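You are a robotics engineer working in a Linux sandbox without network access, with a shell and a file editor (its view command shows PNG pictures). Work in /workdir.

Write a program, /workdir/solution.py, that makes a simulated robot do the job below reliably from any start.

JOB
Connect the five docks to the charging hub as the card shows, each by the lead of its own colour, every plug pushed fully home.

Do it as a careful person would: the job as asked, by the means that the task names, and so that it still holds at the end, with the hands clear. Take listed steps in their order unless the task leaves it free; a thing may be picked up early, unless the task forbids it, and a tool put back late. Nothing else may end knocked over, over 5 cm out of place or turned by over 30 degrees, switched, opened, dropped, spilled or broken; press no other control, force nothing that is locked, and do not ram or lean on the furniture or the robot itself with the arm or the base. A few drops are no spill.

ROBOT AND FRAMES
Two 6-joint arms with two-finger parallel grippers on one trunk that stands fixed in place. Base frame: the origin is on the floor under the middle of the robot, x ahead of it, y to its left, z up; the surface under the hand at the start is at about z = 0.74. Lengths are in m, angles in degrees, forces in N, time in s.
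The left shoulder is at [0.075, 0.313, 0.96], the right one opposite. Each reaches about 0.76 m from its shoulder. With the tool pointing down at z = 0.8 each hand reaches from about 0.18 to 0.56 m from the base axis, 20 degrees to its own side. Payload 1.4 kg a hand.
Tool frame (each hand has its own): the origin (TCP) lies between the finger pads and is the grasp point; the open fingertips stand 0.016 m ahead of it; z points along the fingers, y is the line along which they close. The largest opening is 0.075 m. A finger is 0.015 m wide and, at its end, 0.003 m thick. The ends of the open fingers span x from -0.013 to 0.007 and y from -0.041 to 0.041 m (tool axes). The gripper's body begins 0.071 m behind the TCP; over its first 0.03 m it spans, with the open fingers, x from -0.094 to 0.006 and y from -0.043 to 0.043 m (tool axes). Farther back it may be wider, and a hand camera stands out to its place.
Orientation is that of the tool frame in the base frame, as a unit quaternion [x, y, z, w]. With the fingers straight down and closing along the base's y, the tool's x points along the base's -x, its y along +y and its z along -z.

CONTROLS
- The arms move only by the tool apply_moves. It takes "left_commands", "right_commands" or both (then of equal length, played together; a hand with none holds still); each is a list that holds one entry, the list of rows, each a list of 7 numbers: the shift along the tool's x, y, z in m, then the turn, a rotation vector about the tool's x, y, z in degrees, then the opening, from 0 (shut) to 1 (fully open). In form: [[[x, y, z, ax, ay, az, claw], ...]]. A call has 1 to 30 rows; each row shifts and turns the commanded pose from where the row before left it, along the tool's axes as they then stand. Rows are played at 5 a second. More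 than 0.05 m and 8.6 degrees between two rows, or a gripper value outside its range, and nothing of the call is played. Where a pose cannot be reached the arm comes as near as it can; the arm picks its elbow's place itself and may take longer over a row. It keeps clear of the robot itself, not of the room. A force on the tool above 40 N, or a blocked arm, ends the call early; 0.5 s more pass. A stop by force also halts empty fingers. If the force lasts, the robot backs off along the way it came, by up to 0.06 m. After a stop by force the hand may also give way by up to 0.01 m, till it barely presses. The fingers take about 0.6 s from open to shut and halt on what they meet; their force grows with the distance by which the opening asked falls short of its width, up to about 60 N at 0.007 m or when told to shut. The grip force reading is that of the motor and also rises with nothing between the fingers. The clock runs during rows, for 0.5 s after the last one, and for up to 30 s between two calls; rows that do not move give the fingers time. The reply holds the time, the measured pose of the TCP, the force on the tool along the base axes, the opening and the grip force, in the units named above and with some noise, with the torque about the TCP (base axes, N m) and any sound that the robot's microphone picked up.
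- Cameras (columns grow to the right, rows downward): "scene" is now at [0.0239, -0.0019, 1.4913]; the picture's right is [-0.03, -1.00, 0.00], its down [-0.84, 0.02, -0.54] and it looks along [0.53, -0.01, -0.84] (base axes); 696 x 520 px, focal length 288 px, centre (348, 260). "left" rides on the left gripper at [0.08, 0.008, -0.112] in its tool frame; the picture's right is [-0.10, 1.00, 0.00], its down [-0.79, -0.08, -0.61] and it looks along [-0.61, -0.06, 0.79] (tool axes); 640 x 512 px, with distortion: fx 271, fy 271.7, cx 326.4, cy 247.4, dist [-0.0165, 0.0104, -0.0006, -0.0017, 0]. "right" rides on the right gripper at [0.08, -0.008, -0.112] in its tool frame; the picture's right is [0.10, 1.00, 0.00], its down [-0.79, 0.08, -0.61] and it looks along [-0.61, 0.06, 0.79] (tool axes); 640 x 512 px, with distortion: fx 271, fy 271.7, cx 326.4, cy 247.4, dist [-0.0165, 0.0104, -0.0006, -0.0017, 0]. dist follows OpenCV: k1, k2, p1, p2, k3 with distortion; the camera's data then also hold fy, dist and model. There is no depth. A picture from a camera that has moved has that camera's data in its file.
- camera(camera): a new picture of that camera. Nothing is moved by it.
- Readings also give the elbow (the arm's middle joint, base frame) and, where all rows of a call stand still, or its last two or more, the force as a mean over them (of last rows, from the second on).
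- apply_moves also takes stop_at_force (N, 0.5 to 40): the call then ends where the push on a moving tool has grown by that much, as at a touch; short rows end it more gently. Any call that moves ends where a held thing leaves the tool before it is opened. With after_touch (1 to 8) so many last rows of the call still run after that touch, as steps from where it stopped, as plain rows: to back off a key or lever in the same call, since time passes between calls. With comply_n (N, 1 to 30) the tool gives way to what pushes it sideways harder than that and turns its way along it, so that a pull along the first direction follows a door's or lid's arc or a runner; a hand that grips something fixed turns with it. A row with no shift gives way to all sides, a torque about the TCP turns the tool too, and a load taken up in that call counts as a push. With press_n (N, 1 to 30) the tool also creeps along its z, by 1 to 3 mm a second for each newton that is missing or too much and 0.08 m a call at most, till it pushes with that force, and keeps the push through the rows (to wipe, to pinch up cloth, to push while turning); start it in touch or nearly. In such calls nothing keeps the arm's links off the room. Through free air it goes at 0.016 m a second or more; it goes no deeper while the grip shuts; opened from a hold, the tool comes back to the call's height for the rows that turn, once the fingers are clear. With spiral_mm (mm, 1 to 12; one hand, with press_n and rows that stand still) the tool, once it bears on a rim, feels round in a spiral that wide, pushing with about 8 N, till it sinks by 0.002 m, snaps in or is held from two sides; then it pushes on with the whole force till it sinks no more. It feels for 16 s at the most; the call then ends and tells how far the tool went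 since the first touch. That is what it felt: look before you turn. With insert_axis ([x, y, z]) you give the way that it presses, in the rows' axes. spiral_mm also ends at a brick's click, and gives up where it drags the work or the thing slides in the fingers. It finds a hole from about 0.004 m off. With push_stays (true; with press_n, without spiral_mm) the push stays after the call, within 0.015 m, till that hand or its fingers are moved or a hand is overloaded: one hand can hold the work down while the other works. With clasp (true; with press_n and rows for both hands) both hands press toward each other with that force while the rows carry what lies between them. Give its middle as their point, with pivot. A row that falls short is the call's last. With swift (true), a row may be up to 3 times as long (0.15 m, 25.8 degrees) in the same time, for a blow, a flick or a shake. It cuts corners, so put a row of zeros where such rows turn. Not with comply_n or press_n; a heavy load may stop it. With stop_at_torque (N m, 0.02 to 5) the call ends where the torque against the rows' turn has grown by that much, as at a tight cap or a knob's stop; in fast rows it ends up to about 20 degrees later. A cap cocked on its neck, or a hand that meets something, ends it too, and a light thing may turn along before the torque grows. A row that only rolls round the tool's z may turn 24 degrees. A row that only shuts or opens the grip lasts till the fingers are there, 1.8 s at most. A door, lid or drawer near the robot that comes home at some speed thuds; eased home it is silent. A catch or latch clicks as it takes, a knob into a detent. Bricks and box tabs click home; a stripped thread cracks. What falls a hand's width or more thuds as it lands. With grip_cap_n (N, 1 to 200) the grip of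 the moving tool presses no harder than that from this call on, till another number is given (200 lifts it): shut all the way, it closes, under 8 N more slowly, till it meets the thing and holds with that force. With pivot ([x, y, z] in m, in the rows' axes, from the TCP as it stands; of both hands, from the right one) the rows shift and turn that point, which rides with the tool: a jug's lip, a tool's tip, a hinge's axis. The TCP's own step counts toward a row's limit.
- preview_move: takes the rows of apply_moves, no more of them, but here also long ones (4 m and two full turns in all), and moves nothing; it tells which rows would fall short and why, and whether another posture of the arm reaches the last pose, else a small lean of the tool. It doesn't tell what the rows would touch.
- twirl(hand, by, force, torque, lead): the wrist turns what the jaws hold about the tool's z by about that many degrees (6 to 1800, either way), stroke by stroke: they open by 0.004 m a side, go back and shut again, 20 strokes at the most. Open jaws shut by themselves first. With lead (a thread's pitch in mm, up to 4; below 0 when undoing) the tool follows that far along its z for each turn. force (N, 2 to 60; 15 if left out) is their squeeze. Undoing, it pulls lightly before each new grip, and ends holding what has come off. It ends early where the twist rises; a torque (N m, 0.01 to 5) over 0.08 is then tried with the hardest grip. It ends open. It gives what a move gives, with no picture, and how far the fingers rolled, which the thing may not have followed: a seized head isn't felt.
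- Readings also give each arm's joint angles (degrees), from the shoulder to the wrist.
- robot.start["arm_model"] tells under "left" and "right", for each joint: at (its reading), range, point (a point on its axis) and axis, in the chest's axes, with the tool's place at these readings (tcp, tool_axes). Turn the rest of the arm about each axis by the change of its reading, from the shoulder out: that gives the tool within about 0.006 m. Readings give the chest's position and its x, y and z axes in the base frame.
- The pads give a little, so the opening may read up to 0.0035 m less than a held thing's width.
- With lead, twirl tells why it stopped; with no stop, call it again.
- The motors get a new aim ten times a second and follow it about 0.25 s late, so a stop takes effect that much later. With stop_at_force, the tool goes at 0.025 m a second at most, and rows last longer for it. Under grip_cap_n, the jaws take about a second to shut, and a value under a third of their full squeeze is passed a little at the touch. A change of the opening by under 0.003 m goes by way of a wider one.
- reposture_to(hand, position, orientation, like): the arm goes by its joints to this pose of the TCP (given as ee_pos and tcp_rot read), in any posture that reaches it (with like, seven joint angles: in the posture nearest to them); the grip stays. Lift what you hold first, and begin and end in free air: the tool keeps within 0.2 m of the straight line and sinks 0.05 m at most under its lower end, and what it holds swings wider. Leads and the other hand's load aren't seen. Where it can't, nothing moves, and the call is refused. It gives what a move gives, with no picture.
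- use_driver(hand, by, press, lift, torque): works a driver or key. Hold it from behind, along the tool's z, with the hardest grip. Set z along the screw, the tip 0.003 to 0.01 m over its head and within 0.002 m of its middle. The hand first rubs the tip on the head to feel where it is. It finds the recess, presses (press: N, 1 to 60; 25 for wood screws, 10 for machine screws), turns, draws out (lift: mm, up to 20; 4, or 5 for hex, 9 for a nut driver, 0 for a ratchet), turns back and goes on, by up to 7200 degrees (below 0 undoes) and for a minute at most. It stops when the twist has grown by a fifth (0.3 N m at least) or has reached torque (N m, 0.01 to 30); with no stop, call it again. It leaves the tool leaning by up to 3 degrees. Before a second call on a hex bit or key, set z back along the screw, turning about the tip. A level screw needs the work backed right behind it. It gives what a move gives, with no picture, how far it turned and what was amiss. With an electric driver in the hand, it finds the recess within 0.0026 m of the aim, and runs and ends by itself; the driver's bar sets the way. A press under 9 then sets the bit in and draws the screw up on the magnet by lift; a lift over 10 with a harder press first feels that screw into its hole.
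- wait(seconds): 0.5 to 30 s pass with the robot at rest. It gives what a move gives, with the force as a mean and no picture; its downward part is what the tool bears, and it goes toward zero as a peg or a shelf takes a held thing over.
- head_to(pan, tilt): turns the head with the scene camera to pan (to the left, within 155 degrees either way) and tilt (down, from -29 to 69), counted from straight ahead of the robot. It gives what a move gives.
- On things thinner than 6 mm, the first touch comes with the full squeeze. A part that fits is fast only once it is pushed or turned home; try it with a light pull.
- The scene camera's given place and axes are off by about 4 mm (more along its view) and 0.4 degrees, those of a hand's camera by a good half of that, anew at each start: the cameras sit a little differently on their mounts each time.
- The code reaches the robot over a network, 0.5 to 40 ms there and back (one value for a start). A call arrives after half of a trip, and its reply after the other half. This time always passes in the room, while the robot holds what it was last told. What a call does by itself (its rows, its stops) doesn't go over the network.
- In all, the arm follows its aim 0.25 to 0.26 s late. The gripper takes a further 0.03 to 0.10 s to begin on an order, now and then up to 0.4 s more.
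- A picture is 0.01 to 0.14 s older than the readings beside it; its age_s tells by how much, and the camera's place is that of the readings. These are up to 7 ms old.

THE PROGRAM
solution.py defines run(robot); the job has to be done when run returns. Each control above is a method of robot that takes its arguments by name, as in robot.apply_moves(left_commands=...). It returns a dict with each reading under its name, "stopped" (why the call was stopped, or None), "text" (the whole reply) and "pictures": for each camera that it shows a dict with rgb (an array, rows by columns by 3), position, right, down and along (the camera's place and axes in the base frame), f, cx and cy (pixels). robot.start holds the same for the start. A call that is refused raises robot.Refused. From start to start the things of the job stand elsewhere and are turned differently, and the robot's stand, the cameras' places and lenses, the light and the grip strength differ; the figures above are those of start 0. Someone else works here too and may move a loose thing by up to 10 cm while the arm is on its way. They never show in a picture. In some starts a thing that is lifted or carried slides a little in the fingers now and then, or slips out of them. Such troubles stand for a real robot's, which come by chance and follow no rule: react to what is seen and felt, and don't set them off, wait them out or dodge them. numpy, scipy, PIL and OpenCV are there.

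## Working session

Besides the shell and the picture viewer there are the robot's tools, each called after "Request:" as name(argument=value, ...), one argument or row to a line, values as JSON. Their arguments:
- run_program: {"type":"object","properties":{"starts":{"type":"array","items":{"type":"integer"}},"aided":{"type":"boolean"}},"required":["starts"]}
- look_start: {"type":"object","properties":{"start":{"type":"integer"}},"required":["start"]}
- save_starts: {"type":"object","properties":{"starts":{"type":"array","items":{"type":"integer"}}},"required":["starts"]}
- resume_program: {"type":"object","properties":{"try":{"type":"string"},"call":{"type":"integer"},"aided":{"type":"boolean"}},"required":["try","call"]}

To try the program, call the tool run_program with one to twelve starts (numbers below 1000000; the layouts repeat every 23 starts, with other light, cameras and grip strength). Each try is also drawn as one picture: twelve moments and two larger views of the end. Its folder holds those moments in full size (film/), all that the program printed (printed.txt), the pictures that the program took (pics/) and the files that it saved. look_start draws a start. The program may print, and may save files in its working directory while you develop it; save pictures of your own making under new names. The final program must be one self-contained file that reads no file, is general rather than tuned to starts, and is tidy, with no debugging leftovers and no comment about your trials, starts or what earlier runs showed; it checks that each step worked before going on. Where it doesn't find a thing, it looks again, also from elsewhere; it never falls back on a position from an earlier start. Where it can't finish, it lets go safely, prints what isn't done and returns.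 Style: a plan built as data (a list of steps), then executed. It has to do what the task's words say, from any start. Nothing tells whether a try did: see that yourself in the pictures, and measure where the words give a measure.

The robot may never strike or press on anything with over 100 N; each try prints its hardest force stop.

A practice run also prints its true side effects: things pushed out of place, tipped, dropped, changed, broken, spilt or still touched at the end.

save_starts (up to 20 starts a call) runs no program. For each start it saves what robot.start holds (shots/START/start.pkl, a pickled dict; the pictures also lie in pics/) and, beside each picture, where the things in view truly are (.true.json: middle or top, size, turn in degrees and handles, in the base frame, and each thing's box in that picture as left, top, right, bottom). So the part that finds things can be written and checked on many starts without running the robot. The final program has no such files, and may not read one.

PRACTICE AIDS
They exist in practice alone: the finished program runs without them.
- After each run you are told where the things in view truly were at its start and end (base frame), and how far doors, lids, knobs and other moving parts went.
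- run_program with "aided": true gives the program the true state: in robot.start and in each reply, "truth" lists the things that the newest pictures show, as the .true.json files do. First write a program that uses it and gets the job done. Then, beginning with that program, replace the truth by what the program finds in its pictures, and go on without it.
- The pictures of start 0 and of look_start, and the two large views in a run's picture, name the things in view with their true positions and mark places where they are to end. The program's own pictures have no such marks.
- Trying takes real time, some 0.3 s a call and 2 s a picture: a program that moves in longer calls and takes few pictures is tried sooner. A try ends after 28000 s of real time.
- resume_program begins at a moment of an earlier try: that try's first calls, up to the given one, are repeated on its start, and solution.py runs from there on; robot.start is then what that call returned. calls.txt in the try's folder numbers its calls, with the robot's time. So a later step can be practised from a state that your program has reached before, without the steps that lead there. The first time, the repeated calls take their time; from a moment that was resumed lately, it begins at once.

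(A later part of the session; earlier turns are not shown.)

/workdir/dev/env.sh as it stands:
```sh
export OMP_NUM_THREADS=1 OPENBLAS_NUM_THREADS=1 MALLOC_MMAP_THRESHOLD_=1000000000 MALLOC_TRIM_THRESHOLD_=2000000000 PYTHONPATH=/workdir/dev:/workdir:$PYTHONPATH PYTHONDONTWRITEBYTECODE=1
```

```bash
cd /workdir; cat src/b_wcard.py src/b_xleads.py dev/wrap.py
```

```text
# ---------------------------------------------------------------- the card

class Card:
    """The card on its stand: five rows, each a coloured label joined by a line to a dark port label."""

    ROWS = 0.2213 - 0.0489 * np.arange(5)
    OUTLINE = vectors(0, *combinations(np.linspace(-0.212, 0.212, 5), np.linspace(0, 0.3, 4)))
    FIGURES = [draw_strokes([np.array(stroke) * [1.32, 1.44] for stroke in strokes], 3, (10, 13), 1.0)
               for strokes in DIGITS.values()]

    def __init__(self, view):
        rough = self.search(view, np.array([0.28, 0.03, 0]), 0.012, (15, 20, 6), 250)[0]
        self.place, self.match = self.settle(view, rough)
        self.colours = np.zeros((len(self.ROWS), len(COLOURS)))
        self.digits = np.zeros((len(self.ROWS), len(DIGITS)))

    @staticmethod
    def pose_at(place):
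        return Pose(place * [1, 1, 0], about(2, place[..., 2]) @ about(1, np.radians(30)))

    def search(self, view, around, step, counts, probes):
        """The place (x, y, yaw) on a grid at which the labels match best, and how well."""
        across, height = (np.arange(probes) * 0.618034 % 1 - 0.5) * 0.408, np.linspace(0.003, 0.246, probes)
        inside = np.minimum(np.minimum(0.0194 - np.abs(height[:, None] - self.ROWS).min(1), 0.193 - np.abs(across)),
                            np.abs(across + 0.0327) - 0.0447)
        paper = np.clip(-inside / step * 2, -1, 1)
        places = around + np.stack(combinations(*[np.arange(-n, n + 1) for n in counts]), -1) * step * [1, 1, 6]
        pale = cv2.GaussianBlur(view.image.min(2), (0, 0), 0.3 + 0.3 * step / view.pixel_size(around * [1, 1, 0]))
        scores = []
        for some in np.array_split(places, len(places) * probes // 10000):
            pose = self.pose_at(some)
            uv = view.project(vectors(0, across, height) @ np.swapaxes(pose.R, 1, 2) + pose.p[:, None])
            values, shown = sample(pale, uv).T, view.shows(uv).T
            values = (values - (values * shown).sum(0) / (shown.sum(0) + 1e-9)) * shown
            scores = np.r_[scores, unit(paper - paper.mean()) @ values / (np.linalg.norm(values, axis=0) + 1)]
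        return places[scores.argmax()], scores.max()

    def settle(self, view, place):
        for step in (0.005, 0.002, 0.001):
            place, match = self.search(view, place, step, (3, 3, 3), 2000)
        return place, match

    def read(self, view):
        """Add what this picture shows of each row's colour and digit."""
        pose = self.pose_at(self.settle(view, self.place)[0])
        down, right = np.mgrid[-17:18, -14:15] / 1000
        figures = [cv2.GaussianBlur(figure, (0, 0), 550 * view.pixel_size(pose.p)) for figure in self.FIGURES]
        for row, height in enumerate(self.ROWS):
            uv = view.project(pose(vectors(0, *combinations(np.linspace(0.02, 0.18, 17), height + np.r_[-0.014, 0.014]))))
            self.colours[row] += [(sample(view.colour(name), uv) * view.shows(uv)).mean() for name in COLOURS]
            uv = view.project(pose(vectors(0, -0.1757 - right, height - down)))
            scores = np.array([best_match(sample(view.image.min(2), uv), figure)[0] for figure in figures])
            if view.shows(uv).all() and scores.max() > 0.82:
                self.digits[row] += np.maximum(scores - scores.max() + 0.2, 0)

    def ports(self):
        """The port of each colour; None while the reading is in doubt."""
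        choices = []
        for table in (self.colours, self.digits):
            orders = np.array(list(permutations(range(len(table)))))
            scores = table[np.arange(len(table)), orders].sum(1)
            if np.diff(np.sort(scores))[-1] < 0.08:
                return None
            choices.append(orders[scores.argmax()])
        return {list(COLOURS)[colour]: list(DIGITS)[digit] for colour, digit in zip(*choices)}


# ---------------------------------------------------------------- plugs and cables

SLEEVE = np.array([(-0.014, 0, 0), (-0.029, 0, 0)])


class Plug:
    """A plug's body; its x leads to the tongue, its y across the wide side."""

    def __init__(self, colour, kind, pose, fit=0.0):
        self.colour, self.kind, self.pose, self.fit = colour, kind, pose, fit

    @property
    def size(self):
        return PLUG_SIZE[self.kind]

    @property
    def tongue(self):
        return TONGUE["wide" if self.kind == "hub" else DOCK_SOCKET[self.colour]]

    @property
    def on_side(self):
        return abs(self.pose.R[2, 1]) > 0.7

    @property
    def width(self):
        return self.size[2 if self.on_side else 1]

    def fills(self, gap):
        """Is this what the gripper reads when it holds the plug by its narrow sides?"""
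        return abs(gap + 0.0005 - self.size[1]) < 0.0012

    def placed(self, pose, fit=0.0):
        return Plug(self.colour, self.kind, pose, fit)

    def corners(self, sleeve=0.0):
        return self.pose(box_points(-self.size / 2 - [sleeve, 0, 0], self.size / 2, 2))

    def refined(self, view, spread, reaches, ignore=None, sunk=0.0):
        """The plug fitted to its outline in the picture; spread is the covariance of its pose, as a twist.

        Parts of the outline that touch the mask 'ignore' are left out; the finger pads hide 'sunk' of its width."""
        x, inside, prior = np.zeros(6), view.colour(self.colour), np.linalg.inv(spread)
        for reach in reaches:
            now = self.pose.moved(x)
            points, normals, tangents = box_outline(self.size - [0, sunk, 0], PLUG_ROUNDING, now.local(view.camera.p),
                                                    max(0.001, 1.5 * view.pixel_size(now.p)))
            uv, out = view.edge_normals(now(points), normals @ now.R.T, tangents @ now.R.T)
            keep = (uv > 4).all(1) & (uv < view.size - 5).all(1)
            keep &= ~near_segment(uv + out, view.project(now(SLEEVE)), 0.0042 / view.pixel_size(now.p))
            if ignore is not None:
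                keep &= sample(ignore, uv + 2 * out) == 0
            if keep.sum() < 10:
                return self.placed(now)
            points, out = points[keep], out[keep]
            seen, clear = view.find_edges(inside, uv[keep], out, reach)

            def residuals(y):
                return ((view.project(self.pose.moved(y)(points)) - seen) * out).sum(1) * (clear > 0.4)

            x, _ = robust_fit(residuals, x, prior, max(0.4, reach / 5))
        fit = (np.exp(-(residuals(x) / 0.8) ** 2) * (clear > 0.4)).mean() - 0.004 * x @ prior @ x
        return self.placed(self.pose.moved(x), fit)


def near_segment(points, segment, radius):
    start, way = segment[0], segment[1] - segment[0]
    share = np.clip((points - start) @ way / (way @ way + 1e-9), 0, 1)
    return np.linalg.norm(points - start - share[..., None] * way, axis=-1) < radius


def lying_shapes(view, colour, uv):
    """For each kind of plug, flat and on its side: the pose that best covers the blob at this pixel."""
    spot, yaws = view.on_level(uv, 0.006), np.radians(np.arange(0, 360, 6))
    sight = unit(spot - view.camera.p)
    level = unit(np.cross(sight, UP))
    plane = np.array([level, np.cross(sight, level)])
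    wide, narrow = (np.moveaxis(np.mgrid[-n:n + 1, -n:n + 1], 0, -1).astype(np.float32) / 1000 for n in (42, 32))
    pixels = view.project(spot + wide @ plane)
    patch = ((2 * sample(view.colour(colour), pixels) - 1) * view.shows(pixels, 1)).astype(np.float32)
    found = []
    for kind, size in PLUG_SIZE.items():
        for roll in (0, np.pi / 2):
            best = (-1, None, None)
            for axes in about(2, yaws) @ about(0, roll):
                edges = (plane @ axes * (size / 2 - 0.0003)).T
                normals = unit(edges[:, ::-1] * [1, -1])
                outside = (np.abs(narrow @ normals.T) - np.abs(normals @ edges.T).sum(1)).max(-1)
                sleeve = SLEEVE @ axes.T @ plane.T
                template = np.clip(-outside / 0.001, -1, 1) * (outside < 0.003) * np.where(outside > -0.003, 1, 0.5)
                template[(outside > 0) & near_segment(narrow, sleeve, 0.0042)] = 0
                template[(outside > 0) & near_segment(narrow, sleeve, 0.0018)] = 1
                scores = cv2.matchTemplate(patch, (template / np.abs(template).sum()).astype(np.float32), cv2.TM_CCORR)
                if scores.max() > best[0]:
                    best = (scores.max(), axes, np.array(np.unravel_index(scores.argmax(), scores.shape)) - 10)
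            cover, axes, shift = best
            middle = view.on_level(view.project(spot + shift / 1000 @ plane), np.abs(axes[2]) @ size / 2)
            found.append(Plug(colour, kind, Pose(middle, axes), cover))
    return found


def find_plugs(view, colour, usable):
    """The plugs of this colour that lie on the table; usable masks the pixels that show the table."""
    mask = ((view.colour(colour) > 0.5) & usable).astype(np.uint8)
    thickness = cv2.GaussianBlur(cv2.distanceTransform(mask, cv2.DIST_L2, 5), (0, 0), 0.8)
    rows, columns = np.nonzero((thickness > 1.5) & (thickness == cv2.dilate(thickness, disc(3))))
    if not len(rows):
        return []
    uv = np.c_[columns, rows].astype(float)
    spots = view.on_level(uv, 0.006)
    radii = thickness[rows, columns] * view.camera.local(spots)[:, 2] / view.lens[0, 0]
    plugs, tried = [], []
    for i in np.argsort(-radii):
        if radii[i] < 0.0042 or len(tried) == 5 or any(np.linalg.norm(spots[i] - spot) < 0.012 for spot in tried):
            continue
        tried.append(spots[i])
        shapes = lying_shapes(view, colour, uv[i])
        fits = []
        for shape in shapes:
            if shape.fit > max(0.5, max(other.fit for other in shapes) - 0.15):
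                plug = shape.refined(view, lying_spread(view, shape.pose), (4, 2, 2))
                plug.fit = (plug.fit + shape.fit) / 2 - 0.06 * plug.on_side
                fits.append(plug)
        if fits:
            plugs.append(max(fits, key=lambda plug: plug.fit))
    kept = []
    for plug in sorted(plugs, key=lambda plug: -plug.fit):
        if plug.fit > 0.52 and all(np.linalg.norm(plug.pose.p - other.pose.p) > 0.012 for other in kept):
            kept.append(plug)
    return kept[:2]


def lying_spread(view, pose):
    """How a plug on the table, or on a cable there, may differ from its first guess."""
    ray = (view.camera.p - pose.p) / (view.camera.p - pose.p)[2]
    ahead, across = pose.R[:, 0], np.cross(UP, pose.R[:, 0])
    modes = np.array([np.r_[ahead, 0, 0, 0] * 0.003, np.r_[across, 0, 0, 0] * 0.003, np.r_[ray, 0, 0, 0] * 0.0012,
                      np.r_[0, 0, 0, ahead] * 0.05, np.r_[0, 0, 0, across] * 0.05, np.r_[0, 0, 0, UP] * 0.1])
    return modes.T @ modes


def cover_mask(view, points, margin):
    """The pixels that the hull of these points covers, as far as it is in front of the camera."""
    mask = np.zeros(view.image.shape[:2], np.uint8)
    seen = view.camera.local(points)
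    points = points[seen[:, 2] > 0.25 * np.linalg.norm(seen, axis=1)]
    if len(points) > 2:
        cv2.fillConvexPoly(mask, cv2.convexHull(np.round(view.project(points)).astype(np.int32)), 1)
        mask = cv2.dilate(mask, disc(margin))
    return mask


def box_points(low, high, count=4):
    return vectors(*combinations(*[np.linspace(a, b, count) for a, b in zip(low, high)]))


def dock_mask(view, colour, margin=0.0015):
    """The pixels of a dock with its collar and the knob at its back."""
    low, high = station_boxes()[colour]
    top = [(0.079 + 0.033 * np.cos(a), DOCK_Y[colour] + 0.033 * np.sin(a), z)
           for a in np.linspace(0, 2 * np.pi, 12) for z in (0.04, 0.062)]
    return cover_mask(view, box_points(low - margin, high + margin), 1) | cover_mask(view, np.array(top), 2)


class Table:
    """What the pictures last showed of the leads: a map of each colour, and the loose and the seated plugs."""

    PITCH = 0.002

    def __init__(self, card):
        self.card = card
        self.cells = vectors(*np.meshgrid(*[np.arange(a, b, self.PITCH) for a, b in zip(*TABLE)], indexing="ij"), 0.002)
        self.cables = {colour: np.zeros(self.cells.shape[:2], np.float32) for colour in COLOURS}
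        self.plugs = {colour: [] for colour in COLOURS}
        self.last_seen = {(colour, kind): np.array([0, 2 * y, 0]) for colour, y in DOCK_Y.items() for kind in PLUG_SIZE}
        self.seated = {}

    def hidden(self, view):
        """The pixels in which something stands before the table."""
        mask = view.blocked | cover_mask(view, self.card.pose_at(self.card.place)(Card.OUTLINE), 4)
        mask |= cover_mask(view, box_points(*station_boxes()["hub"]), 0)
        for colour, y in DOCK_Y.items():
            mask |= dock_mask(view, colour)
            mask |= cover_mask(view, box_points((0.053, y - 0.026, 0.04), (0.105, y + 0.026, 0.22)), 0)
        for plug in self.seated.values():
            mask |= cover_mask(view, plug.corners(0.012), 3)
        return mask

    def take_in(self, view, colours):
        """Renew the maps where the picture shows the table, and look for the plugs of the given colours."""
        hidden = self.hidden(view)

        def in_sight(points, margin):
            uv = view.project(points)
            near = np.linalg.norm(points - view.camera.p, axis=-1) < min(0.6, 3.3 * view.camera.p[2])
            return uv, near & view.shows(uv, margin) & (sample(hidden, uv) == 0)

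        spots = view.on_level(np.stack(np.meshgrid(*[np.arange(1.5, n, 4) for n in view.size]), -1), 0.006)
        on_table = ((spots[..., :2] > TABLE[0] - 0.012) & (spots[..., :2] < TABLE[1] + 0.012)).all(-1)
        on_table = cv2.resize((on_table & in_sight(spots, 0)[1]).astype(np.uint8), tuple(view.size))
        uv, visible = in_sight(self.cells, 1)
        for colour, cable in self.cables.items():
            shown = view.colour(colour)
            if colour in colours:
                new = find_plugs(view, colour, on_table > hidden)
                for plug in new:
                    shown = shown * (cover_mask(view, plug.corners(), 2) == 0)
                    for known in self.plugs[colour]:
                        if np.linalg.norm(plug.pose.p - known.pose.p) < 0.012 and known.fit > plug.fit:
                            plug.kind, plug.fit = known.kind, known.fit
                old = [plug for plug in self.plugs[colour] if not in_sight(plug.corners(), 6)[1].all()
                       and all(np.linalg.norm(plug.pose.p - other.pose.p) > 0.025 for other in new)]
                self.plugs[colour] = self.pair_up(colour, new + old)
            cable[visible] = sample(shown, uv[visible])

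    def pair_up(self, colour, plugs):
        """A lead has one plug of each kind; the first ones in the list count."""
        loose = [kind for kind in PLUG_SIZE if (colour, kind) not in self.seated]
        plugs = plugs[:len(loose)]
        for plug in plugs:
            kind = plug.kind if plug.kind in loose else loose[0]
            plug.kind = loose.pop(loose.index(kind))
        return plugs

    def plug(self, colour, kind):
        return next((plug for plug in self.plugs[colour] if plug.kind == kind), None)

    def forget(self, colour):
        """The lead is about to move."""
        self.last_seen.update({(colour, plug.kind): plug.pose.p for plug in self.plugs[colour]})
        self.plugs[colour] = []
        self.cables[colour] *= 0

    def clutter(self, but=None):
        """A map of what lies on the table but for one plug; plugs count threefold."""
        total = sum(self.cables.values())
        for plug in sum(self.plugs.values(), []):
            if plug is not but:
                cv2.fillConvexPoly(total, cv2.convexHull(np.round(self.cell(plug.corners())).astype(np.int32)), 3)
        return total

    def cell(self, points):
        return ((points[..., :2] - TABLE[0]) / self.PITCH)[..., ::-1]

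    def cable_points(self, colour):
        """Points along the middle of a cable, and its direction at each."""
        smooth = cv2.GaussianBlur(self.cables[colour], (0, 0), 1.3)
        dx, dy = np.gradient(smooth)
        (xx, xy), yy = np.gradient(dx), np.gradient(dy)[1]
        i, j = np.nonzero(smooth > 0.25)
        heading = 0.5 * np.arctan2(2 * xy[i, j], (xx - yy)[i, j])
        points, across = self.cells[i, j], about(2, heading)[..., 1]
        beside = np.maximum(*[sample(smooth, self.cell(points + side * across)) for side in (-0.002, 0.002)])
        ridge = smooth[i, j] - beside
        kept = []
        for k in np.argsort(-ridge)[:np.count_nonzero(ridge > 0)]:
            if not kept or np.linalg.norm(points[kept] - points[k], axis=1).min() > 0.005:
                kept.append(k)
        return points[kept], heading[kept]

import pickle as _pickle, time as _time, traceback as _tb
_LOGF = open("log.txt", "w")
_CALLS = []
_CAP = 1100
_CLOCK = [0]
np.set_printoptions(linewidth=220, suppress=True, precision=4)

def LOG(*a):
    print("[%d %.0f]" % (len(_CALLS), _CLOCK[0]), *a, file=_LOGF, flush=True)

class _Rec:
    def __init__(s, robot):
        s._r = robot; s.start = robot.start; s.Refused = robot.Refused
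        s._f = open("calls.pkl", "wb"); _pickle.dump(robot.start, s._f)
    def __getattr__(s, name):
        def f(**kw):
            r = getattr(s._r, name)(**kw)
            c = dict(r); c["pictures"] = {k: {a: b for a, b in p.items() if a != "rgb"} for k, p in r.get("pictures", {}).items()}
            _CLOCK[0] = r.get("clock", _CLOCK[0]); _CALLS.append(name); _pickle.dump((name, kw, c), s._f); s._f.flush()
            extra = [l for l in r["text"].split("\n") if not l.startswith(("left_", "right_", "chest", "head pan", "clock", "taken", "left joints", "right joints", "stops so far", "heard", "stopped in"))]
            if r.get("stopped") or extra: LOG("   !!", name, (r.get("stopped") or "")[:70], [e[:110] for e in extra])
            for l in r["text"].split("\n"):
                if l.startswith("heard"): LOG("   ", l)
            if r.get("clock", 0) > _CAP: raise KeyboardInterrupt
            if "truth" in r and r["truth"]: s.truth = {t["name"]: t for t in r["truth"]}
            return r
        return f

_run = run
def run(robot):
    t = _time.time(); c = _time.process_time()
    try:
        _run(_Rec(robot))
    except KeyboardInterrupt:
        print("CAPPED")
    except Exception:
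        LOG(_tb.format_exc()); print("CRASH", _tb.format_exc()[-400:])
    LOG("real %.0f cpu %.0f" % (_time.time() - t, _time.process_time() - c))

_VIEWS = open("views.pkl", "wb")
_look = Arm.look
def _look2(self):
    v = _look(self)
    _pickle.dump(dict(call=len(_CALLS), n=sum(c == "camera" for c in _CALLS), side=self.side, camera=(v.camera.p, v.camera.R), tool=(v.tool.p, v.tool.R), mount=(self.mount.p, self.mount.R), gap=self.gap, fixed=v.fixed), _VIEWS); _VIEWS.flush()
    return v
Arm.look = _look2

def _show(self, only=None):
    return " ".join("%s%s%s%.0f(%.0f,%.0f,z%.0f,a%.0f)" % (c[0], p.kind[0], "S" * bool(p.on_side), p.fit * 100, *(p.pose.p * 1000), np.degrees(p.pose.yaw)) for c, ps in self.plugs.items() for p in ps if only in (None, c))
Table.show = _show
_print = print
def print(*a, **k):
    if not k: LOG("PRINT", *a)
    if k or not str(a[0]).startswith("connect"): _print(*a, **k)
```

```bash
cd /workdir; ls; ls dev; cat dev/story.py dev/g1.py dev/show.py dev/brief.sh dev/pp.py dev/exp5.py dev/sub.py; ls tries* | tail -30
```

```text
__pycache__
dev
old
pics
runs
shots
solution.py
src
start0
a1.py
a2.py
aims.py
base.py
body.py
brief.sh
build.sh
c1.py
creep.py
dry.py
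env.sh
exp1.py
exp2.py
exp3.py
exp4.py
exp5.py
fake.py
fit1.py
fit2.py
fit3.py
fit4.py
fol.py
fol117.pkl
fol122.pkl
fol125.pkl
fol127.pkl
fric.py
fric2.py
front.npy
g1.py
g2.pkl
g2.py
g3.py
g4.py
kin.py
lib.py
m0.png
m1.png
m2.png
m3.png
mont.py
poses.pkl
pp.py
pushes.py
rep.py
sets.py
sheet.py
show.py
story.py
sub.py
t1.py
t2.py
t3.py
t4.py
t5.py
t6.py
t7.py
t8.py
truth.py
u1.py
u2.py
u3.py
u4.py
u5.py
u6.py
u7.py
v.png
v006.pkl
vis.py
w1.py
w2.py
w3.py
wrap.py
# story.py START... : compact story of a run
import sys,glob,re
for s in sys.argv[1:]:
    f=sorted(glob.glob(f'/workdir/runs/*_start{s}'))[-1]+'/log.txt'; out=[]
    for l in open(f):
        m=re.match(r'\[(\d+) (\d+)\]\s+(.*)',l)
        if not m: continue
        c,t,x=m.groups(); w=x.split()
        if w[0]=='HOLD': out.append(f'\n {c}@{t} {w[1][0]}{w[2][0]} {w[3]} {w[4][0].upper()} c{w[6]}')
        elif w[0]=='push': out.append('p'+w[1])
        elif w[0]=='SEATED': out.append('OK')
        elif w[0]=='PRINT': out.append('<'+x[6:].split(': ',1)[-1][:60]+'>')
        elif w[0]=='!!': out.append(f'!!{c}'+x[2:60].replace('apply_moves',''))
        elif w[0]=='heard:' and 'snap' not in x: out.append(f'[{c} '+x[7:40]+']')
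        elif w[0] in('pinched','dragged'): out.append(w[0][0]+w[2])
        elif w[0]=='seen': out.append('s'+w[1])
        elif w[0] in('EMPTY','PRESS'): out.append(x[:30])
    txt=' '.join(out)
    txt=re.sub(r'\n \d+@\d+ (\w\w) insert (\w) c[\d.]+ p15 OK',r' \1+',txt)
    print('==',s,txt)
from lib import *
import truth
G={}; exec(''.join(open(f).read() for f in sorted(glob.glob('/workdir/src/*.py'))),G); G['LOG']=lambda *a:None; globals().update({k:v for k,v in G.items() if not k.startswith('__')})
def mk(n):
    class R: start=pickle.load(open(f'/workdir/shots/{n%23}/start.pkl','rb'))
    rig=Rig(R); o=truth.origin(n)
    class C(Card):
        def __init__(s): s.place=np.array([0.28,0.03,0])
    rig.calibration=Calibration(Pose(o)); rig.table=Table(C()); return rig
def best(rig,p,yaw,skews,leans,aheads,tilts=(0,15,30,42)):
    arm=rig.arms['left' if p[1]>0 else 'right']
    sk,fl,le,ah,ti=combinations(np.radians(skews),(0,np.pi),np.radians(leans),aheads,np.radians(tilts))
    h=wrap(yaw+sk+fl); k=np.abs(h)<2; sk,le,ah,ti,h=sk[k],le[k],ah[k],ti[k],h[k]
    pt=p+np.outer(ah,[np.cos(yaw),np.sin(yaw),0])
    P=grip_pose(pt,h,ti,0.02*np.cos(ti)-0.006,0.001)
    foot=P(REAR_CORNER); Rl=about(2,h)@about(0,le)@about(2,-h)
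    P=Pose(foot+apply(Rl,P.p-foot),Rl@P.R)
    op=np.where(ah<-0.01,0.008,0.0176)+0.019*np.abs(np.sin(sk))+0.013
    e=np.minimum(arm.ease(P,op),arm.ease(P.shifted(HOVER),op))
    c=price(e)+2*np.abs(np.sin(sk))+2*np.abs(le)+0.3*(ah<-0.01); i=c.argmin()
    return '   --                 ' if np.isinf(c[i]) else 'e%.2f s%3.0f l%3.0f t%2.0f %s'%(e[i],*np.degrees([sk[i],le[i],ti[i]]),'slv' if ah[i]<-0.01 else '   ')
if __name__=='__main__':
  for n in range(23):
    rig=mk(n); P=truth.plugs(n)
    for c in('red','orange'):
        if (c,'hub') in P: p,y=P[c,'hub']
        elif (c,'dock') in P: p,y=P[c,'dock']; p=p-[0.084,0,0]
        else: continue
        a=best(rig,p,y,np.arange(-30,31,15),[0],[0])
        if a.strip()!='--' and float(a[1:5])>0.4: continue
        print(n,c[0],(p[:2]*1000).round(),'%4.0f'%np.degrees(y),'|',a,'|',best(rig,p,y,np.arange(-55,56,11),[0],[0,-0.02]),'|',best(rig,p,y,np.arange(-55,56,11),[-20,-10,0,10,20],[0,-0.02]))
# show.py scale cols crop run:call ... (nearest picture at or before the call; scene pics with s)
from lib import load_calls
C={}
import sys,glob,os,cv2,numpy as np
sc,cols,crop=float(sys.argv[1]),int(sys.argv[2]),sys.argv[3]; ims=[]
for a in sys.argv[4:]:
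    if ':' in a: r,a=a.split(':'); run=sorted(glob.glob(f'/workdir/runs/*_start{r}'))[-1] if '_' not in r else glob.glob(f'/workdir/runs/{r}*')[0]
    if a.startswith('f'): f=sorted(glob.glob(run+'/film/*.png'))[int(a[1:])]
    else:
        P=[f for n,f in sorted((int(os.path.basename(f).split('_')[0]),f) for f in glob.glob(run+'/pics/*.png')) if n]
        if run not in C: C[run]=[i+1 for i,c in enumerate(load_calls(run)[1]) if c[2].get('pictures')]
        k=max(i for i,n in enumerate(C[run]) if n<=int(a)); f=P[k]; a=str(C[run][k])
    im=cv2.imread(f)
    if 'scene' not in f and 'film' not in f: im=im[::-1,::-1]
    if crop!='-': x0,y0,x1,y1=map(int,crop.split(',')); im=im[y0:y1,x0:x1]
    im=np.ascontiguousarray(cv2.resize(im,None,fx=sc,fy=sc,interpolation=cv2.INTER_CUBIC if sc>1 else cv2.INTER_AREA))
    cv2.putText(im,run.split('start')[1]+':'+a+' '+os.path.basename(f)[:-4].split('_')[1],(3,14),0,0.5,(255,0,255),1); ims.append(im)
h=max(i.shape[0] for i in ims); w=max(i.shape[1] for i in ims)
ims=[cv2.copyMakeBorder(i,0,h-i.shape[0],0,w-i.shape[1],0) for i in ims]
while len(ims)%cols: ims.append(np.zeros_like(ims[0]))
cv2.imwrite('/workdir/dev/v.png',np.vstack([np.hstack(ims[i:i+cols]) for i in range(0,len(ims),cols)]))
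# brief.sh START [pattern]
f=$(ls -d /workdir/runs/*_start$1 | tail -1)/log.txt
grep -vE "\] fix " $f | sed -e 's/  */ /g' -e 's/\[ /[/g' -e 's/ \]/]/g' | cut -c1-${W:-150}
import sys,glob,re
import numpy as np
rows=[]
for f in sorted(glob.glob(f'/workdir/runs/{sys.argv[1]}_start*/log.txt')):
    s=f.split('start')[1].split('/')[0]; cur=None
    for l in open(f):
        m=re.match(r'\[(\d+) (\d+)\]\s+(.*)',l)
        if not m: continue
        c,t,x=m.groups(); w=x.split()
        num=lambda x:[float(v) for v in re.findall(r'-?\d+\.?\d*',x)]
        if w[0]=='HOLD': cur=dict(s=s,c=int(c),k=w[1][0]+w[2][0],arm=w[4][0].upper(),tilt=int(re.search(r'tilt (\d+)',x)[1]),tries=[],ok=False); rows.append(cur)
        elif w[0] in('close','close!') and cur: last=num(x)
        elif w[0]=='push' and cur:
            n=num(x)
            if n[0]==15: cur['tries'].append([last,n[1:4]])
            else: cur['tries'][-1][1]=n[1:4]
        elif w[0]=='SEATED': cur['ok']=True
N=np.array([(0, 1.2), (0, 2.5), (0, 0), (-1.5, 1.2), (1.5, 1.2)])
import collections
S=collections.defaultdict(list)
for r in rows:
    if not r['tries']: continue
    txt=' '.join('(%.1f,%.1f>%.1f,%.1f)'%(*(np.array(a[1:])+N[i]),*(np.array(b[1:])+N[i])) for i,(a,b) in enumerate(r['tries']))
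    if len(r['tries'])>1 or not r['ok']: print(r['s'],r['c'],r['k'],r['arm'],r['tilt'],txt,'OK' if r['ok'] else 'FAIL')
    if r['ok']:
        i=len(r['tries'])-1; a,b=r['tries'][-1]; S[r['k'],r['arm']].append([len(r['tries']),*(np.array(b[1:])+N[i])])
for k,v in sorted(S.items()): v=np.array(v); print(k,len(v),'first %d'%(v[:,0]==1).sum(),'seated y,z',v[:,1:].mean(0).round(1),v[:,1:].std(0).round(1))

def _exp(robot):
    job = Job(robot)
    job.carry_out([(1, job.park, "left"), (1, job.park, "right"), (2, job.find_scene), (2, job.calibrate, "left"), (2, job.look_over, 0), (2, job.look_over, 1)])
    arm = job.rig.arms["left"]; table = job.table
    def snap(tag):
        job.rig.call("camera", camera="left"); LOG("PIC", tag, "gap %.2f" % (arm.gap * 1000), "grip %.0f" % arm.reading("grasp_force"), "h %.1f" % (arm.pose()(REAR_CORNER)[2] * 1000))
    def pick(colour, tilt, turns, near=None):
        points, headings = table.cable_points(colour)
        free = np.ones(len(points), bool)
        for o in table.plugs[colour]: free &= np.linalg.norm(points - o.pose.p, axis=1) > 0.04
        i, turn = combinations(np.nonzero(free)[0], np.radians(np.r_[turns, np.array(turns) + 180]))
        keep = np.abs(wrap(headings[i] + turn)) < 1.8; i, turn = i[keep], turn[keep]
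        t = np.full(len(i), np.radians(tilt))
        poses = grip_pose(points[i], headings[i] + turn, t, 0.02 * np.cos(t) - 0.001, 0.001)
        pl = Planner(job.rig, colour, "hub", Pose())
        w = np.full(len(i), 0.006)
        cost = pl.grip_cost(arm, poses, w, w + 0.014, table.clutter())
        if near is not None: cost += 30 * np.linalg.norm(near.twist_to(poses) * Chain.SCALE, axis=1)
        if not np.isfinite(cost).any(): return None
        b = cost.argmin(); LOG("pick", colour, tilt, np.degrees(turn[b]), points[i[b]], np.degrees(wrap(headings[i[b]] + turn[b])), cost[b])
        return poses[b]
    for colour, tilt, turns, mode in VARIANTS:
      try:
        pose = pick(colour, tilt, turns)
        if pose is None: LOG("none", colour, tilt); continue
        arm.travel(pose.shifted(HOVER), opening=0.02, lift=0.07)
        table.take_in(arm.look(), [colour])
        pose = pick(colour, tilt, turns, pose)
        if pose is None: continue
        arm.touch_down(pose, 0.02)
        snap("down")
        if mode == "cap":
            job.rig.call("apply_moves", left_commands=[[[0, 0, 0, 0, 0, 0, 0.0]] * 7], grip_cap_n=12); arm.opening = 0
        else:
            arm.close(mode)
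        snap("shut %s %s %s %s" % (colour, tilt, turns, mode))
        p = arm.pose()
        arm.go(p.shifted([0, 0, 0.012]), p.shifted([-0.025, 0, 0.02]), free=False)
        snap("lifted")
        arm.go(p.shifted([-0.01, 0, 0.006]), free=False)
        if mode == "cap": job.rig.call("apply_moves", left_commands=[[[0, 0, 0, 0, 0, 0, 0.2]] * 2], grip_cap_n=200)
        job.release(arm, 0.016)
        table.forget(colour)
        job.look_over(1 if colour == "red" else 0)
      except Setback as e: LOG("setback", e)

VARIANTS = [("red", 42, [-10, 10], 0.0), ("red", 42, [-10, 10], 0.002), ("red", 42, [-10, 10], "cap"), ("red", 42, [-45, 45], 0.0), ("red", 42, [-45, 45], 0.002),
            ("red", 50, [-10, 10], 0.002), ("blue", 30, [0], 0.0), ("blue", 30, [0], 0.002), ("blue", 10, [0], 0.0), ("blue", 10, [0], 0.002)]
_full = run
def run(robot):
    (_exp if any(np.linalg.norm(np.array(robot.start["right_ee_pos"]) - p) < 0.002 for p in _WHO) else _full)(robot)
_WHO = [[0.2728, -0.4495, 1.0036], [0.3137, -0.1097, 0.9778]]
def sub(path, pairs):
    path='/workdir/'+path; s=open(path).read()
    for a,b in pairs:
        assert s.count(a)==1,(path,a,s.count(a))
        s=s.replace(a,b)
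    open(path,'w').write(s)
def between(path,a,b,new):
    path='/workdir/'+path; s=open(path).read(); i=s.index(a); j=s.index(b,i) if b else len(s)
    open(path,'w').write(s[:i]+new+s[j:])ls: cannot access 'tries*': No such file or directory
```

```bash
cd /workdir; . dev/env.sh; python dev/story.py 138 139 140 141 142 143 144 145 146 147 148 149; cat dev/truth.py; ls shots; ls runs | tail -15
```

```text
== 138 s4 s3 s1 s0 
 21@63 yh insert L c0.1 p15 p15 p15 OK s0  yd+ 
 73@147 bh insert L c0.2 p15 p15 OK s1 
 104@202 bd insert L c2.9 <it sits badly in the fingers> s0  bd+ s1 
 148@276 rh drag L c5.5 p3.10 d3.10 s0 
 160@303 rh insert L c2.0 p15 p15 p15 p15 p15 OK s1 
 215@386 rd insert L c2.3 p15 p15 OK  gh+ s3  gd+  oh+ s4  od+ <nothing>
== 139 s4 s3 s1 s0 
 21@56 yh insert L c0.1 p15 p20 p25 p15 p20 p25 OK s0  yd+  bh+ s0  bd+  rh+ s1 
 133@264 rd drag L c4.1 !!136  stopped in row 3 (left hand): the held thing  p2.30 d2.30 s0 s1  rd+  gh+ s3  gd+  oh+ s4  od+ <nothing>
== 140 s4 s3 s1 s0 
 21@59 yh shift L c3.0  yh+ s0  yd+ 
 66@152 bh insert L c0.4 p15 p15 p15 OK s1 
 101@215 bd drag L c3.9 !!104  stopped in row 1 (left hand): the held thing  p2.60 !!105  stopped in row 4 (left hand): the held thing  <the left arm stopped short: stopped in row 4 (left hand): th> s0 s1 
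 114@237 bd drag L c4.0 !!117  stopped in row 3 (left hand): the force on th p2.00 <the fingers missed the cable> s1 
 130@271 bd drag L c5.0 p2.50 d1.80 s0 s1 [142 thud] 
 145@306 bd shift L c4.4 
 164@348 bd drag L c5.2 p1.30 <the fingers missed the cable> 
 171@363 bd drag L c3.9 p2.90 d2.90 
 180@380 rh drag L c5.2 p1.50 <the fingers missed the cable> 
 189@396 rh drag L c5.4 p1.20 <the fingers missed the cable> 
 198@412 rh drag L c5.6 p2.20 d2.20 s0 s1 
 211@437 rh drag L c5.6 p2.00 <the fingers missed the cable> 
 220@449 rh drag L c7.5 !!224  stopped in row 2 (left hand): the held thing  p3.00 d3.00 s0 
 232@475 rh insert L c0.0 p15 p15 p20 OK s1 <the left arm finds no clear way to [0.17 0.34 0.05]> <the left arm finds no clear way to [0.17 0.34 0.05]> <the left arm finds no clear way to [0.17 0.34 0.05]> <the left arm finds no clear way to [0.17 0.34 0.05]> <the left arm finds no clear way to [0.17 0.34 0.05]> <the left arm finds no clear way to [0.17 0.34 0.05]>  gh+ s3  gd+ 
 308@603 oh drag R c4.3 !!311  stopped in row 1 (right hand): the held thing p2.20 d2.20 s3 
 319@628 oh shift R c3.0 
 331@654 oh insert R c1.4 p15 p15 OK s4  od+ 
 379@741 bd drag L c4.1 p3.10 d2.80 s0 s2 s2 
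 398@790 bd shift L c4.2 [405 pop] 
 410@812 bd insert L c1.2 <the fingers are 11.2 mm apart, which is not its width> s0 
 421@834 bd insert L c2.1 <the fingers are 11.2 mm apart, which is not its width> s0 
 432@857 bd insert L c2.7 <the fingers are 10.8 mm apart, which is not its width> s0 
 453@910 bd insert L c3.6 <the fingers are 11.4 mm apart, which is not its width> EMPTY ('red', 'hub') s5 
 472@949 rh drag L c4.1 !!475  stopped in row 3 (left hand): the held thing  p3.30 !!476  stopped in row 5 (left hand): the held thing  <the left arm stopped short: stopped in row 5 (left hand): th> !!477 reposture_to stopped (left hand): the held thing left the s2 s0 s5 s1 s3 s4 
 497@1000 rh insert L c1.1 !!506  stopped in row 3 (left hand): the force on th p15 p15 p20 OK s1 
 536@1066 rd drag L c4.2 !!539  stopped in row 1 (left hand): the held thing  p2.30 d2.40 s0 
 549@1091 rd insert L c0.5 <CAPPED>
== 141 s4 s3 s1 s0 
 21@62 yh insert L c0.1 p15 p15 OK s0  yd+  bh+ s1 
 77@176 bd insert L c3.0 <it sits badly in the fingers> s1  bd+  rh+ s1  rd+  gh+ s3  gd+  oh+ s4  od+ <nothing>
== 142 s4 s3 s1 s0  bh+ s0 
 44@95 bd drag L c4.0 p3.30 d3.20 [52 pop] s0 
 55@119 bd insert L c0.4 <the fingers are 17.0 mm apart, which is not its width> s2 
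 66@142 bd insert L c0.3 <the fingers are 17.0 mm apart, which is not its width> s2 
 77@164 bd insert L c1.8 !!80  stopped in row 1 (left hand): the force on th <the fingers are 16.7 mm apart, which is not its width> s2 
 89@187 bd insert L c2.0 <the fingers are 17.1 mm apart, which is not its width> s2 
 100@210 bd insert L c0.3 !!102  stopped in row 3 (left hand): the force on th p15 OK EMPTY ('blue', 'hub') 
 123@250 yh insert L c0.0 p15 p15 p15 OK s0 
 172@325 yd drag L c4.8 p5.40 !!176  stopped in row 6 (left hand): the held thing  <the left arm stopped short: stopped in row 6 (left hand): th> s0 
 183@345 yd drag L c6.1 p3.60 d3.60 s0  yd+ 
 218@410 rh drag L c4.9 p1.80 <the fingers missed the cable> s1 
 237@454 rh drag L c6.6 p2.80 d3.20 s0  rh+ s1 
 266@513 rd insert L c0.5 <it is not seen in the fingers> s2 
 284@545 rd insert L c1.6 <it sits badly in the fingers> s2 
 300@574 rd insert L c3.9 p15 p20 !!313  stopped in row 15 (left hand): the arm was bl p25 p15 p20 !!327  stopped in row 15 (left hand): the arm was bl p25 p15 p20 !!341  stopped in row 15 (left hand): the arm was bl p25 p15 p20 !!353  stopped in row 15 (left hand): the arm was bl p25 p15 p20 !!361  stopped in row 15 (left hand): the arm was bl p25 <it did not go into its socket> s2 
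 370@703 rd insert L c1.2 p15 p20 !!385  stopped in row 15 (left hand): the arm was bl p25 p15 p15 p20 !!411  stopped in row 15 (left hand): the arm was bl p25 p15 p20 !!425  stopped in row 15 (left hand): the arm was bl p25 p15 p20 p25 <it did not go into its socket> s2 
 452@844 rd insert L c3.4 p15 p20 !!467  stopped in row 15 (left hand): the arm was bl p25 p15 p20 p25 p15 p20 p25 p15 p15 p20 p25 <it did not go into its socket> s2 
 524@976 rd insert L c2.5 <it is not seen in the fingers> 
 537@1000 gh insert R c1.8 !!542  stopped in row 1 (right hand): the force on t p15 OK s3 s4 s5  gd+  oh+ <CAPPED>
== 143 s4 s3 s1 s0 
 21@59 yh insert L c0.1 p15 p20 OK s2  yd+  bh+ s1  bd+ 
 100@206 rh drag L c5.1 p2.70 d2.70 s1 
 114@237 rh drag L c5.0 p1.90 <the fingers missed the cable> 
 124@250 rh drag L c7.1 p2.80 d2.80 s0 s1 
 145@297 rh drag L c6.3 p1.90 <the fingers missed the cable> 
 163@326 rh drag L c6.4 p1.40 <the fingers missed the cable> 
 175@344 rh drag L c5.9 p1.30 <the fingers missed the cable> 
 182@356 rd drag L c5.9 p2.60 d2.60 s0 s1 
 200@390 rd drag L c6.3 p1.90 <the fingers missed the cable> 
 214@409 rd drag L c6.1 p1.70 <the fingers missed the cable> 
 223@425 rd drag L c6.9 p1.70 <the fingers missed the cable> 
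 234@446 rd drag L c7.6 !!237  stopped in row 4 (left hand): the force on th <the left arm stopped short: stopped in row 4 (left hand): th> 
 242@458 rd drag L c7.4 p1.00 <the fingers missed the cable> 
 250@477 gh shift R c2.9  gh+ s3 
 288@548 gd drag R c4.1 !!293  stopped in row 3 (right hand): the held thing p3.30 !!294  stopped in row 4 (right hand): the held thing <the right arm stopped short: stopped in row 4 (right hand): > s3 s4 
 309@598 gd drag R c4.4 !!312  stopped in row 2 (right hand): the held thing p2.60 d2.60 s3 s4 s5 
 324@637 gd insert R c1.4 p15 p20 OK  oh+ s4  od+ 
 391@759 rh drag L c5.7 p1.70 <the fingers missed the cable> 
 405@777 rh drag L c6.5 p1.10 <the fingers missed the cable> 
 418@800 rh drag L c6.2 !!421  stopped in row 2 (left hand): the held thing  p2.40 d2.10 s1  rh+ s1  rd+ <nothing>
== 144 s4 s3 s1 s0 
 21@54 yh insert L c0.0 p15 p15 p15 p15 p15 p20 <it did not go into its socket> s5  yh+ s0 
 102@189 yd insert L c0.3 p15 p15 OK 
 127@234 bh insert L c0.0 p15 p15 p15 p15 p15 OK s1  bd+  rh+ s1  rd+  gh+ s3 
 243@439 gd insert R c0.3 p15 p15 p20 OK  oh+ s4  od+ <nothing>
== 145 s4 s3 s1 s0 
 21@66 yh insert L c0.3 !!24  stopped in row 1 (left hand): the force on th p15 p15 p15 p15 p15 OK s0  yd+  bh+ s1 
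 102@209 bd insert L c0.3 p15 p15 OK 
 123@246 rh insert L c1.2 p15 p20 OK s1  rd+  gh+ s3 
 184@365 gd insert R c1.7 <it is not seen in the fingers> s3  gd+  oh+ s4  od+ <nothing>
== 146 s4 s3 s1 s0 
 21@57 bh insert L c0.0 p15 p15 p15 p15 p15 OK s0  bd+ s0 
 103@180 yh insert L c2.1 p15 <it sits badly in the fingers> s5  yh+ s0 s1 s2  yd+  rh+ s1 
 192@345 rd drag L c4.0 p3.20 d3.20 s0 
 204@366 rd insert L c0.3 p15 p20 !!217  stopped in row 15 (left hand): the arm was bl p25 p15 p20 !!229  stopped in row 15 (left hand): the arm was bl p25 p15 OK 
 246@443 gh insert R c0.0 p15 p20 !!269  stopped in row 15 (right hand): the arm was b p25 p15 OK s3  gd+ 
 300@529 oh drag R c4.7 p2.20 d2.20 s3 s4 
 315@559 oh drag R c4.8 p3.10 d3.10 s3  oh+ s4 
 344@615 od insert R c2.9 p15 p15 p20 OK <nothing>
== 147 s4 s3 s1 s0 
 21@54 yh insert L c1.5 p15 p15 p15 OK s0  yd+ 
 83@154 bh insert L c0.1 p15 p15 p15 p15 p15 <it did not go into its socket> s2 
 149@252 bh insert L c0.2 p15 p15 OK s1 
 176@299 bd drag L c4.0 !!179  stopped in row 2 (left hand): the held thing  p3.10 d3.10 s0  bd+ 
 206@354 rh insert L c0.1 p15 p15 p15 p15 p15 OK s1  rd+ 
 279@474 gh insert R c0.0 !!283  stopped in row 3 (right hand): the force on t p15 OK s3  gd+  oh+ s4  od+ <nothing>
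== 148 s4 s3 s1 s0  bh+ s0  bd+  yh+ s2  yd+ 
 93@191 rh drag L c4.8 p1.50 <the fingers missed the cable> 
 101@205 rh drag L c4.7 p2.10 d2.40 s0 s1 s2 s5 s3 s4 s0 
 137@294 rh insert L c0.9 <the fingers missed it> s1 <the left arm finds no clear way to [0.09 0.46 0.05]> <the left arm finds no clear way to [0.09 0.46 0.05]> <the left arm finds no clear way to [0.09 0.46 0.05]> 
 146@315 rd insert L c1.9 <it sits badly in the fingers> s1 s1 
 165@356 rd drag L c5.4 !!169  stopped in row 2 (left hand): the held thing  p2.70 !!170  stopped in row 2 (left hand): the held thing  <the left arm stopped short: stopped in row 2 (left hand): th> s0 s1 <no grip on it was found> 
 197@432 rd drag L c6.0 !!201  stopped in row 2 (left hand): the held thing  p3.10 !!202  stopped in row 3 (left hand): the held thing  <the left arm stopped short: stopped in row 3 (left hand): th> s1 
 211@459 rd drag L c5.5 p2.80 d2.80 s0 <no grip on it was found> 
 236@530 gh shift R c3.0  gh+ s3 s4  gd+  oh+ s4 
 311@670 od insert R c3.6 <it is not seen in the fingers> s5  od+ 
 355@762 rh drag L c6.1 p2.80 d2.80 s0 s1 s2 s2 s2 s2 <no grip on it was found> s2 s5 s0 s3 s1 s4 
 422@948 rh drag L c4.5 !!426  stopped in row 3 (left hand): the held thing  p3.10 !!427  stopped in row 4 (left hand): the held thing  <the left arm stopped short: stopped in row 4 (left hand): th> s0 s1 s0 
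 448@1011 rh drag L c6.8 !!451  stopped in row 3 (left hand): the held thing  p3.60 !!452  stopped in row 2 (left hand): the held thing  <the left arm stopped short: stopped in row 2 (left hand): th> s0 s1 s2 s5 s3 s4 s1 <no grip on it was found> <CAPPED>
== 149 s4 s3 s1 s0 
 21@61 yh insert L c0.9 p15 p15 p15 p15 p15 OK s0  yd+ 
 87@167 bh insert L c0.0 p15 p15 p15 p15 p15 OK s0 s1 s2  bd+  rh+ s1  rd+ 
 205@368 gh shift R c3.1  gh+ s5 
 239@433 gd insert R c2.2 <it is not seen in the fingers> s3  gd+  oh+ s4  od+ <nothing>
import json, glob, numpy as np
def things(n):
    out={}
    for f in sorted(glob.glob(f'/workdir/shots/{n%23}/pics/*.true.json')):
        for t in json.load(open(f))['things']: out[t['name']]=t
    return out
def origin(n):
    T=things(n); ys={'cordless salt mill':0.302,'cordless pepper mill':0.222,'cordless milk whisk':0.142,'cordless flashlight':-0.142,'cordless wine opener':-0.222}
    for k,t in T.items():
        for kk,y in ys.items():
            if k.split()[-2:]==kk.split()[-2:]: return np.array([t['centre'][0]-0.079,t['centre'][1]-y,0.74])
TONG={'blue':0.0065,'red':0.0065,'orange':0.0065,'yellow':0.0105,'green':0.0105}
def plugs(n):
    o=origin(n); out={}
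    for k,t in things(n).items():
        if k.endswith('plug'):
            c,kind,_=k.split(); yaw=np.radians(t['yaw']+90); f=np.array([np.cos(yaw),np.sin(yaw),0])
            out[c,kind]=(np.array(t['centre'])-o-f*(0.0095 if kind=='hub' else TONG[c])/2,(yaw+np.pi)%(2*np.pi)-np.pi)
    return out
if __name__=='__main__':
    for n in range(23):
        o=origin(n); P=plugs(n); s=f'{n:2d} o{o[0]:.2f},{o[1]:+.2f} '
        for c in ('yellow','blue','red','green','orange'):
            s+=f'|{c[0]}'
            for k in('hub','dock'):
                if (c,k) in P:
                    p,y=P[c,k]; sh=np.array([0.075,0.313 if c in('yellow','blue','red') else -0.313]); r=np.linalg.norm((p+o)[:2]-sh)
                    s+=f' {p[0]*100:3.0f},{p[1]*100:3.0f}'+(f' a{np.degrees(y):4.0f}' if k=='hub' else '')+f' r{r*100:.0f}'
                else: s+='     -     '
        print(s)
0
1
10
11
12
13
14
15
16
17
18
19
2
20
21
22
3
4
5
6
7
8
9
012_start127
012_start92
012_start99
013_start138
013_start139
013_start140
013_start141
013_start142
013_start143
013_start144
013_start145
013_start146
013_start147
013_start148
013_start149
```

```bash
cd /workdir; . dev/env.sh; python - <<'E'
import cv2,glob,numpy as np
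ims=[]
for n in [2,8,22,13,17,19]:
    f=glob.glob(f'shots/{n}/pics/*scene.png')[0]
    im=cv2.imread(f)[90:330,90:620]
    im=cv2.resize(im,None,fx=1.4,fy=1.4,interpolation=cv2.INTER_CUBIC); cv2.putText(im,str(n),(3,20),0,0.7,(255,0,255),2); ims.append(im)
cv2.imwrite('dev/v.png',np.vstack([np.hstack(ims[i:i+2]) for i in range(0,6,2)]))
E
```

```text
(no output)
```

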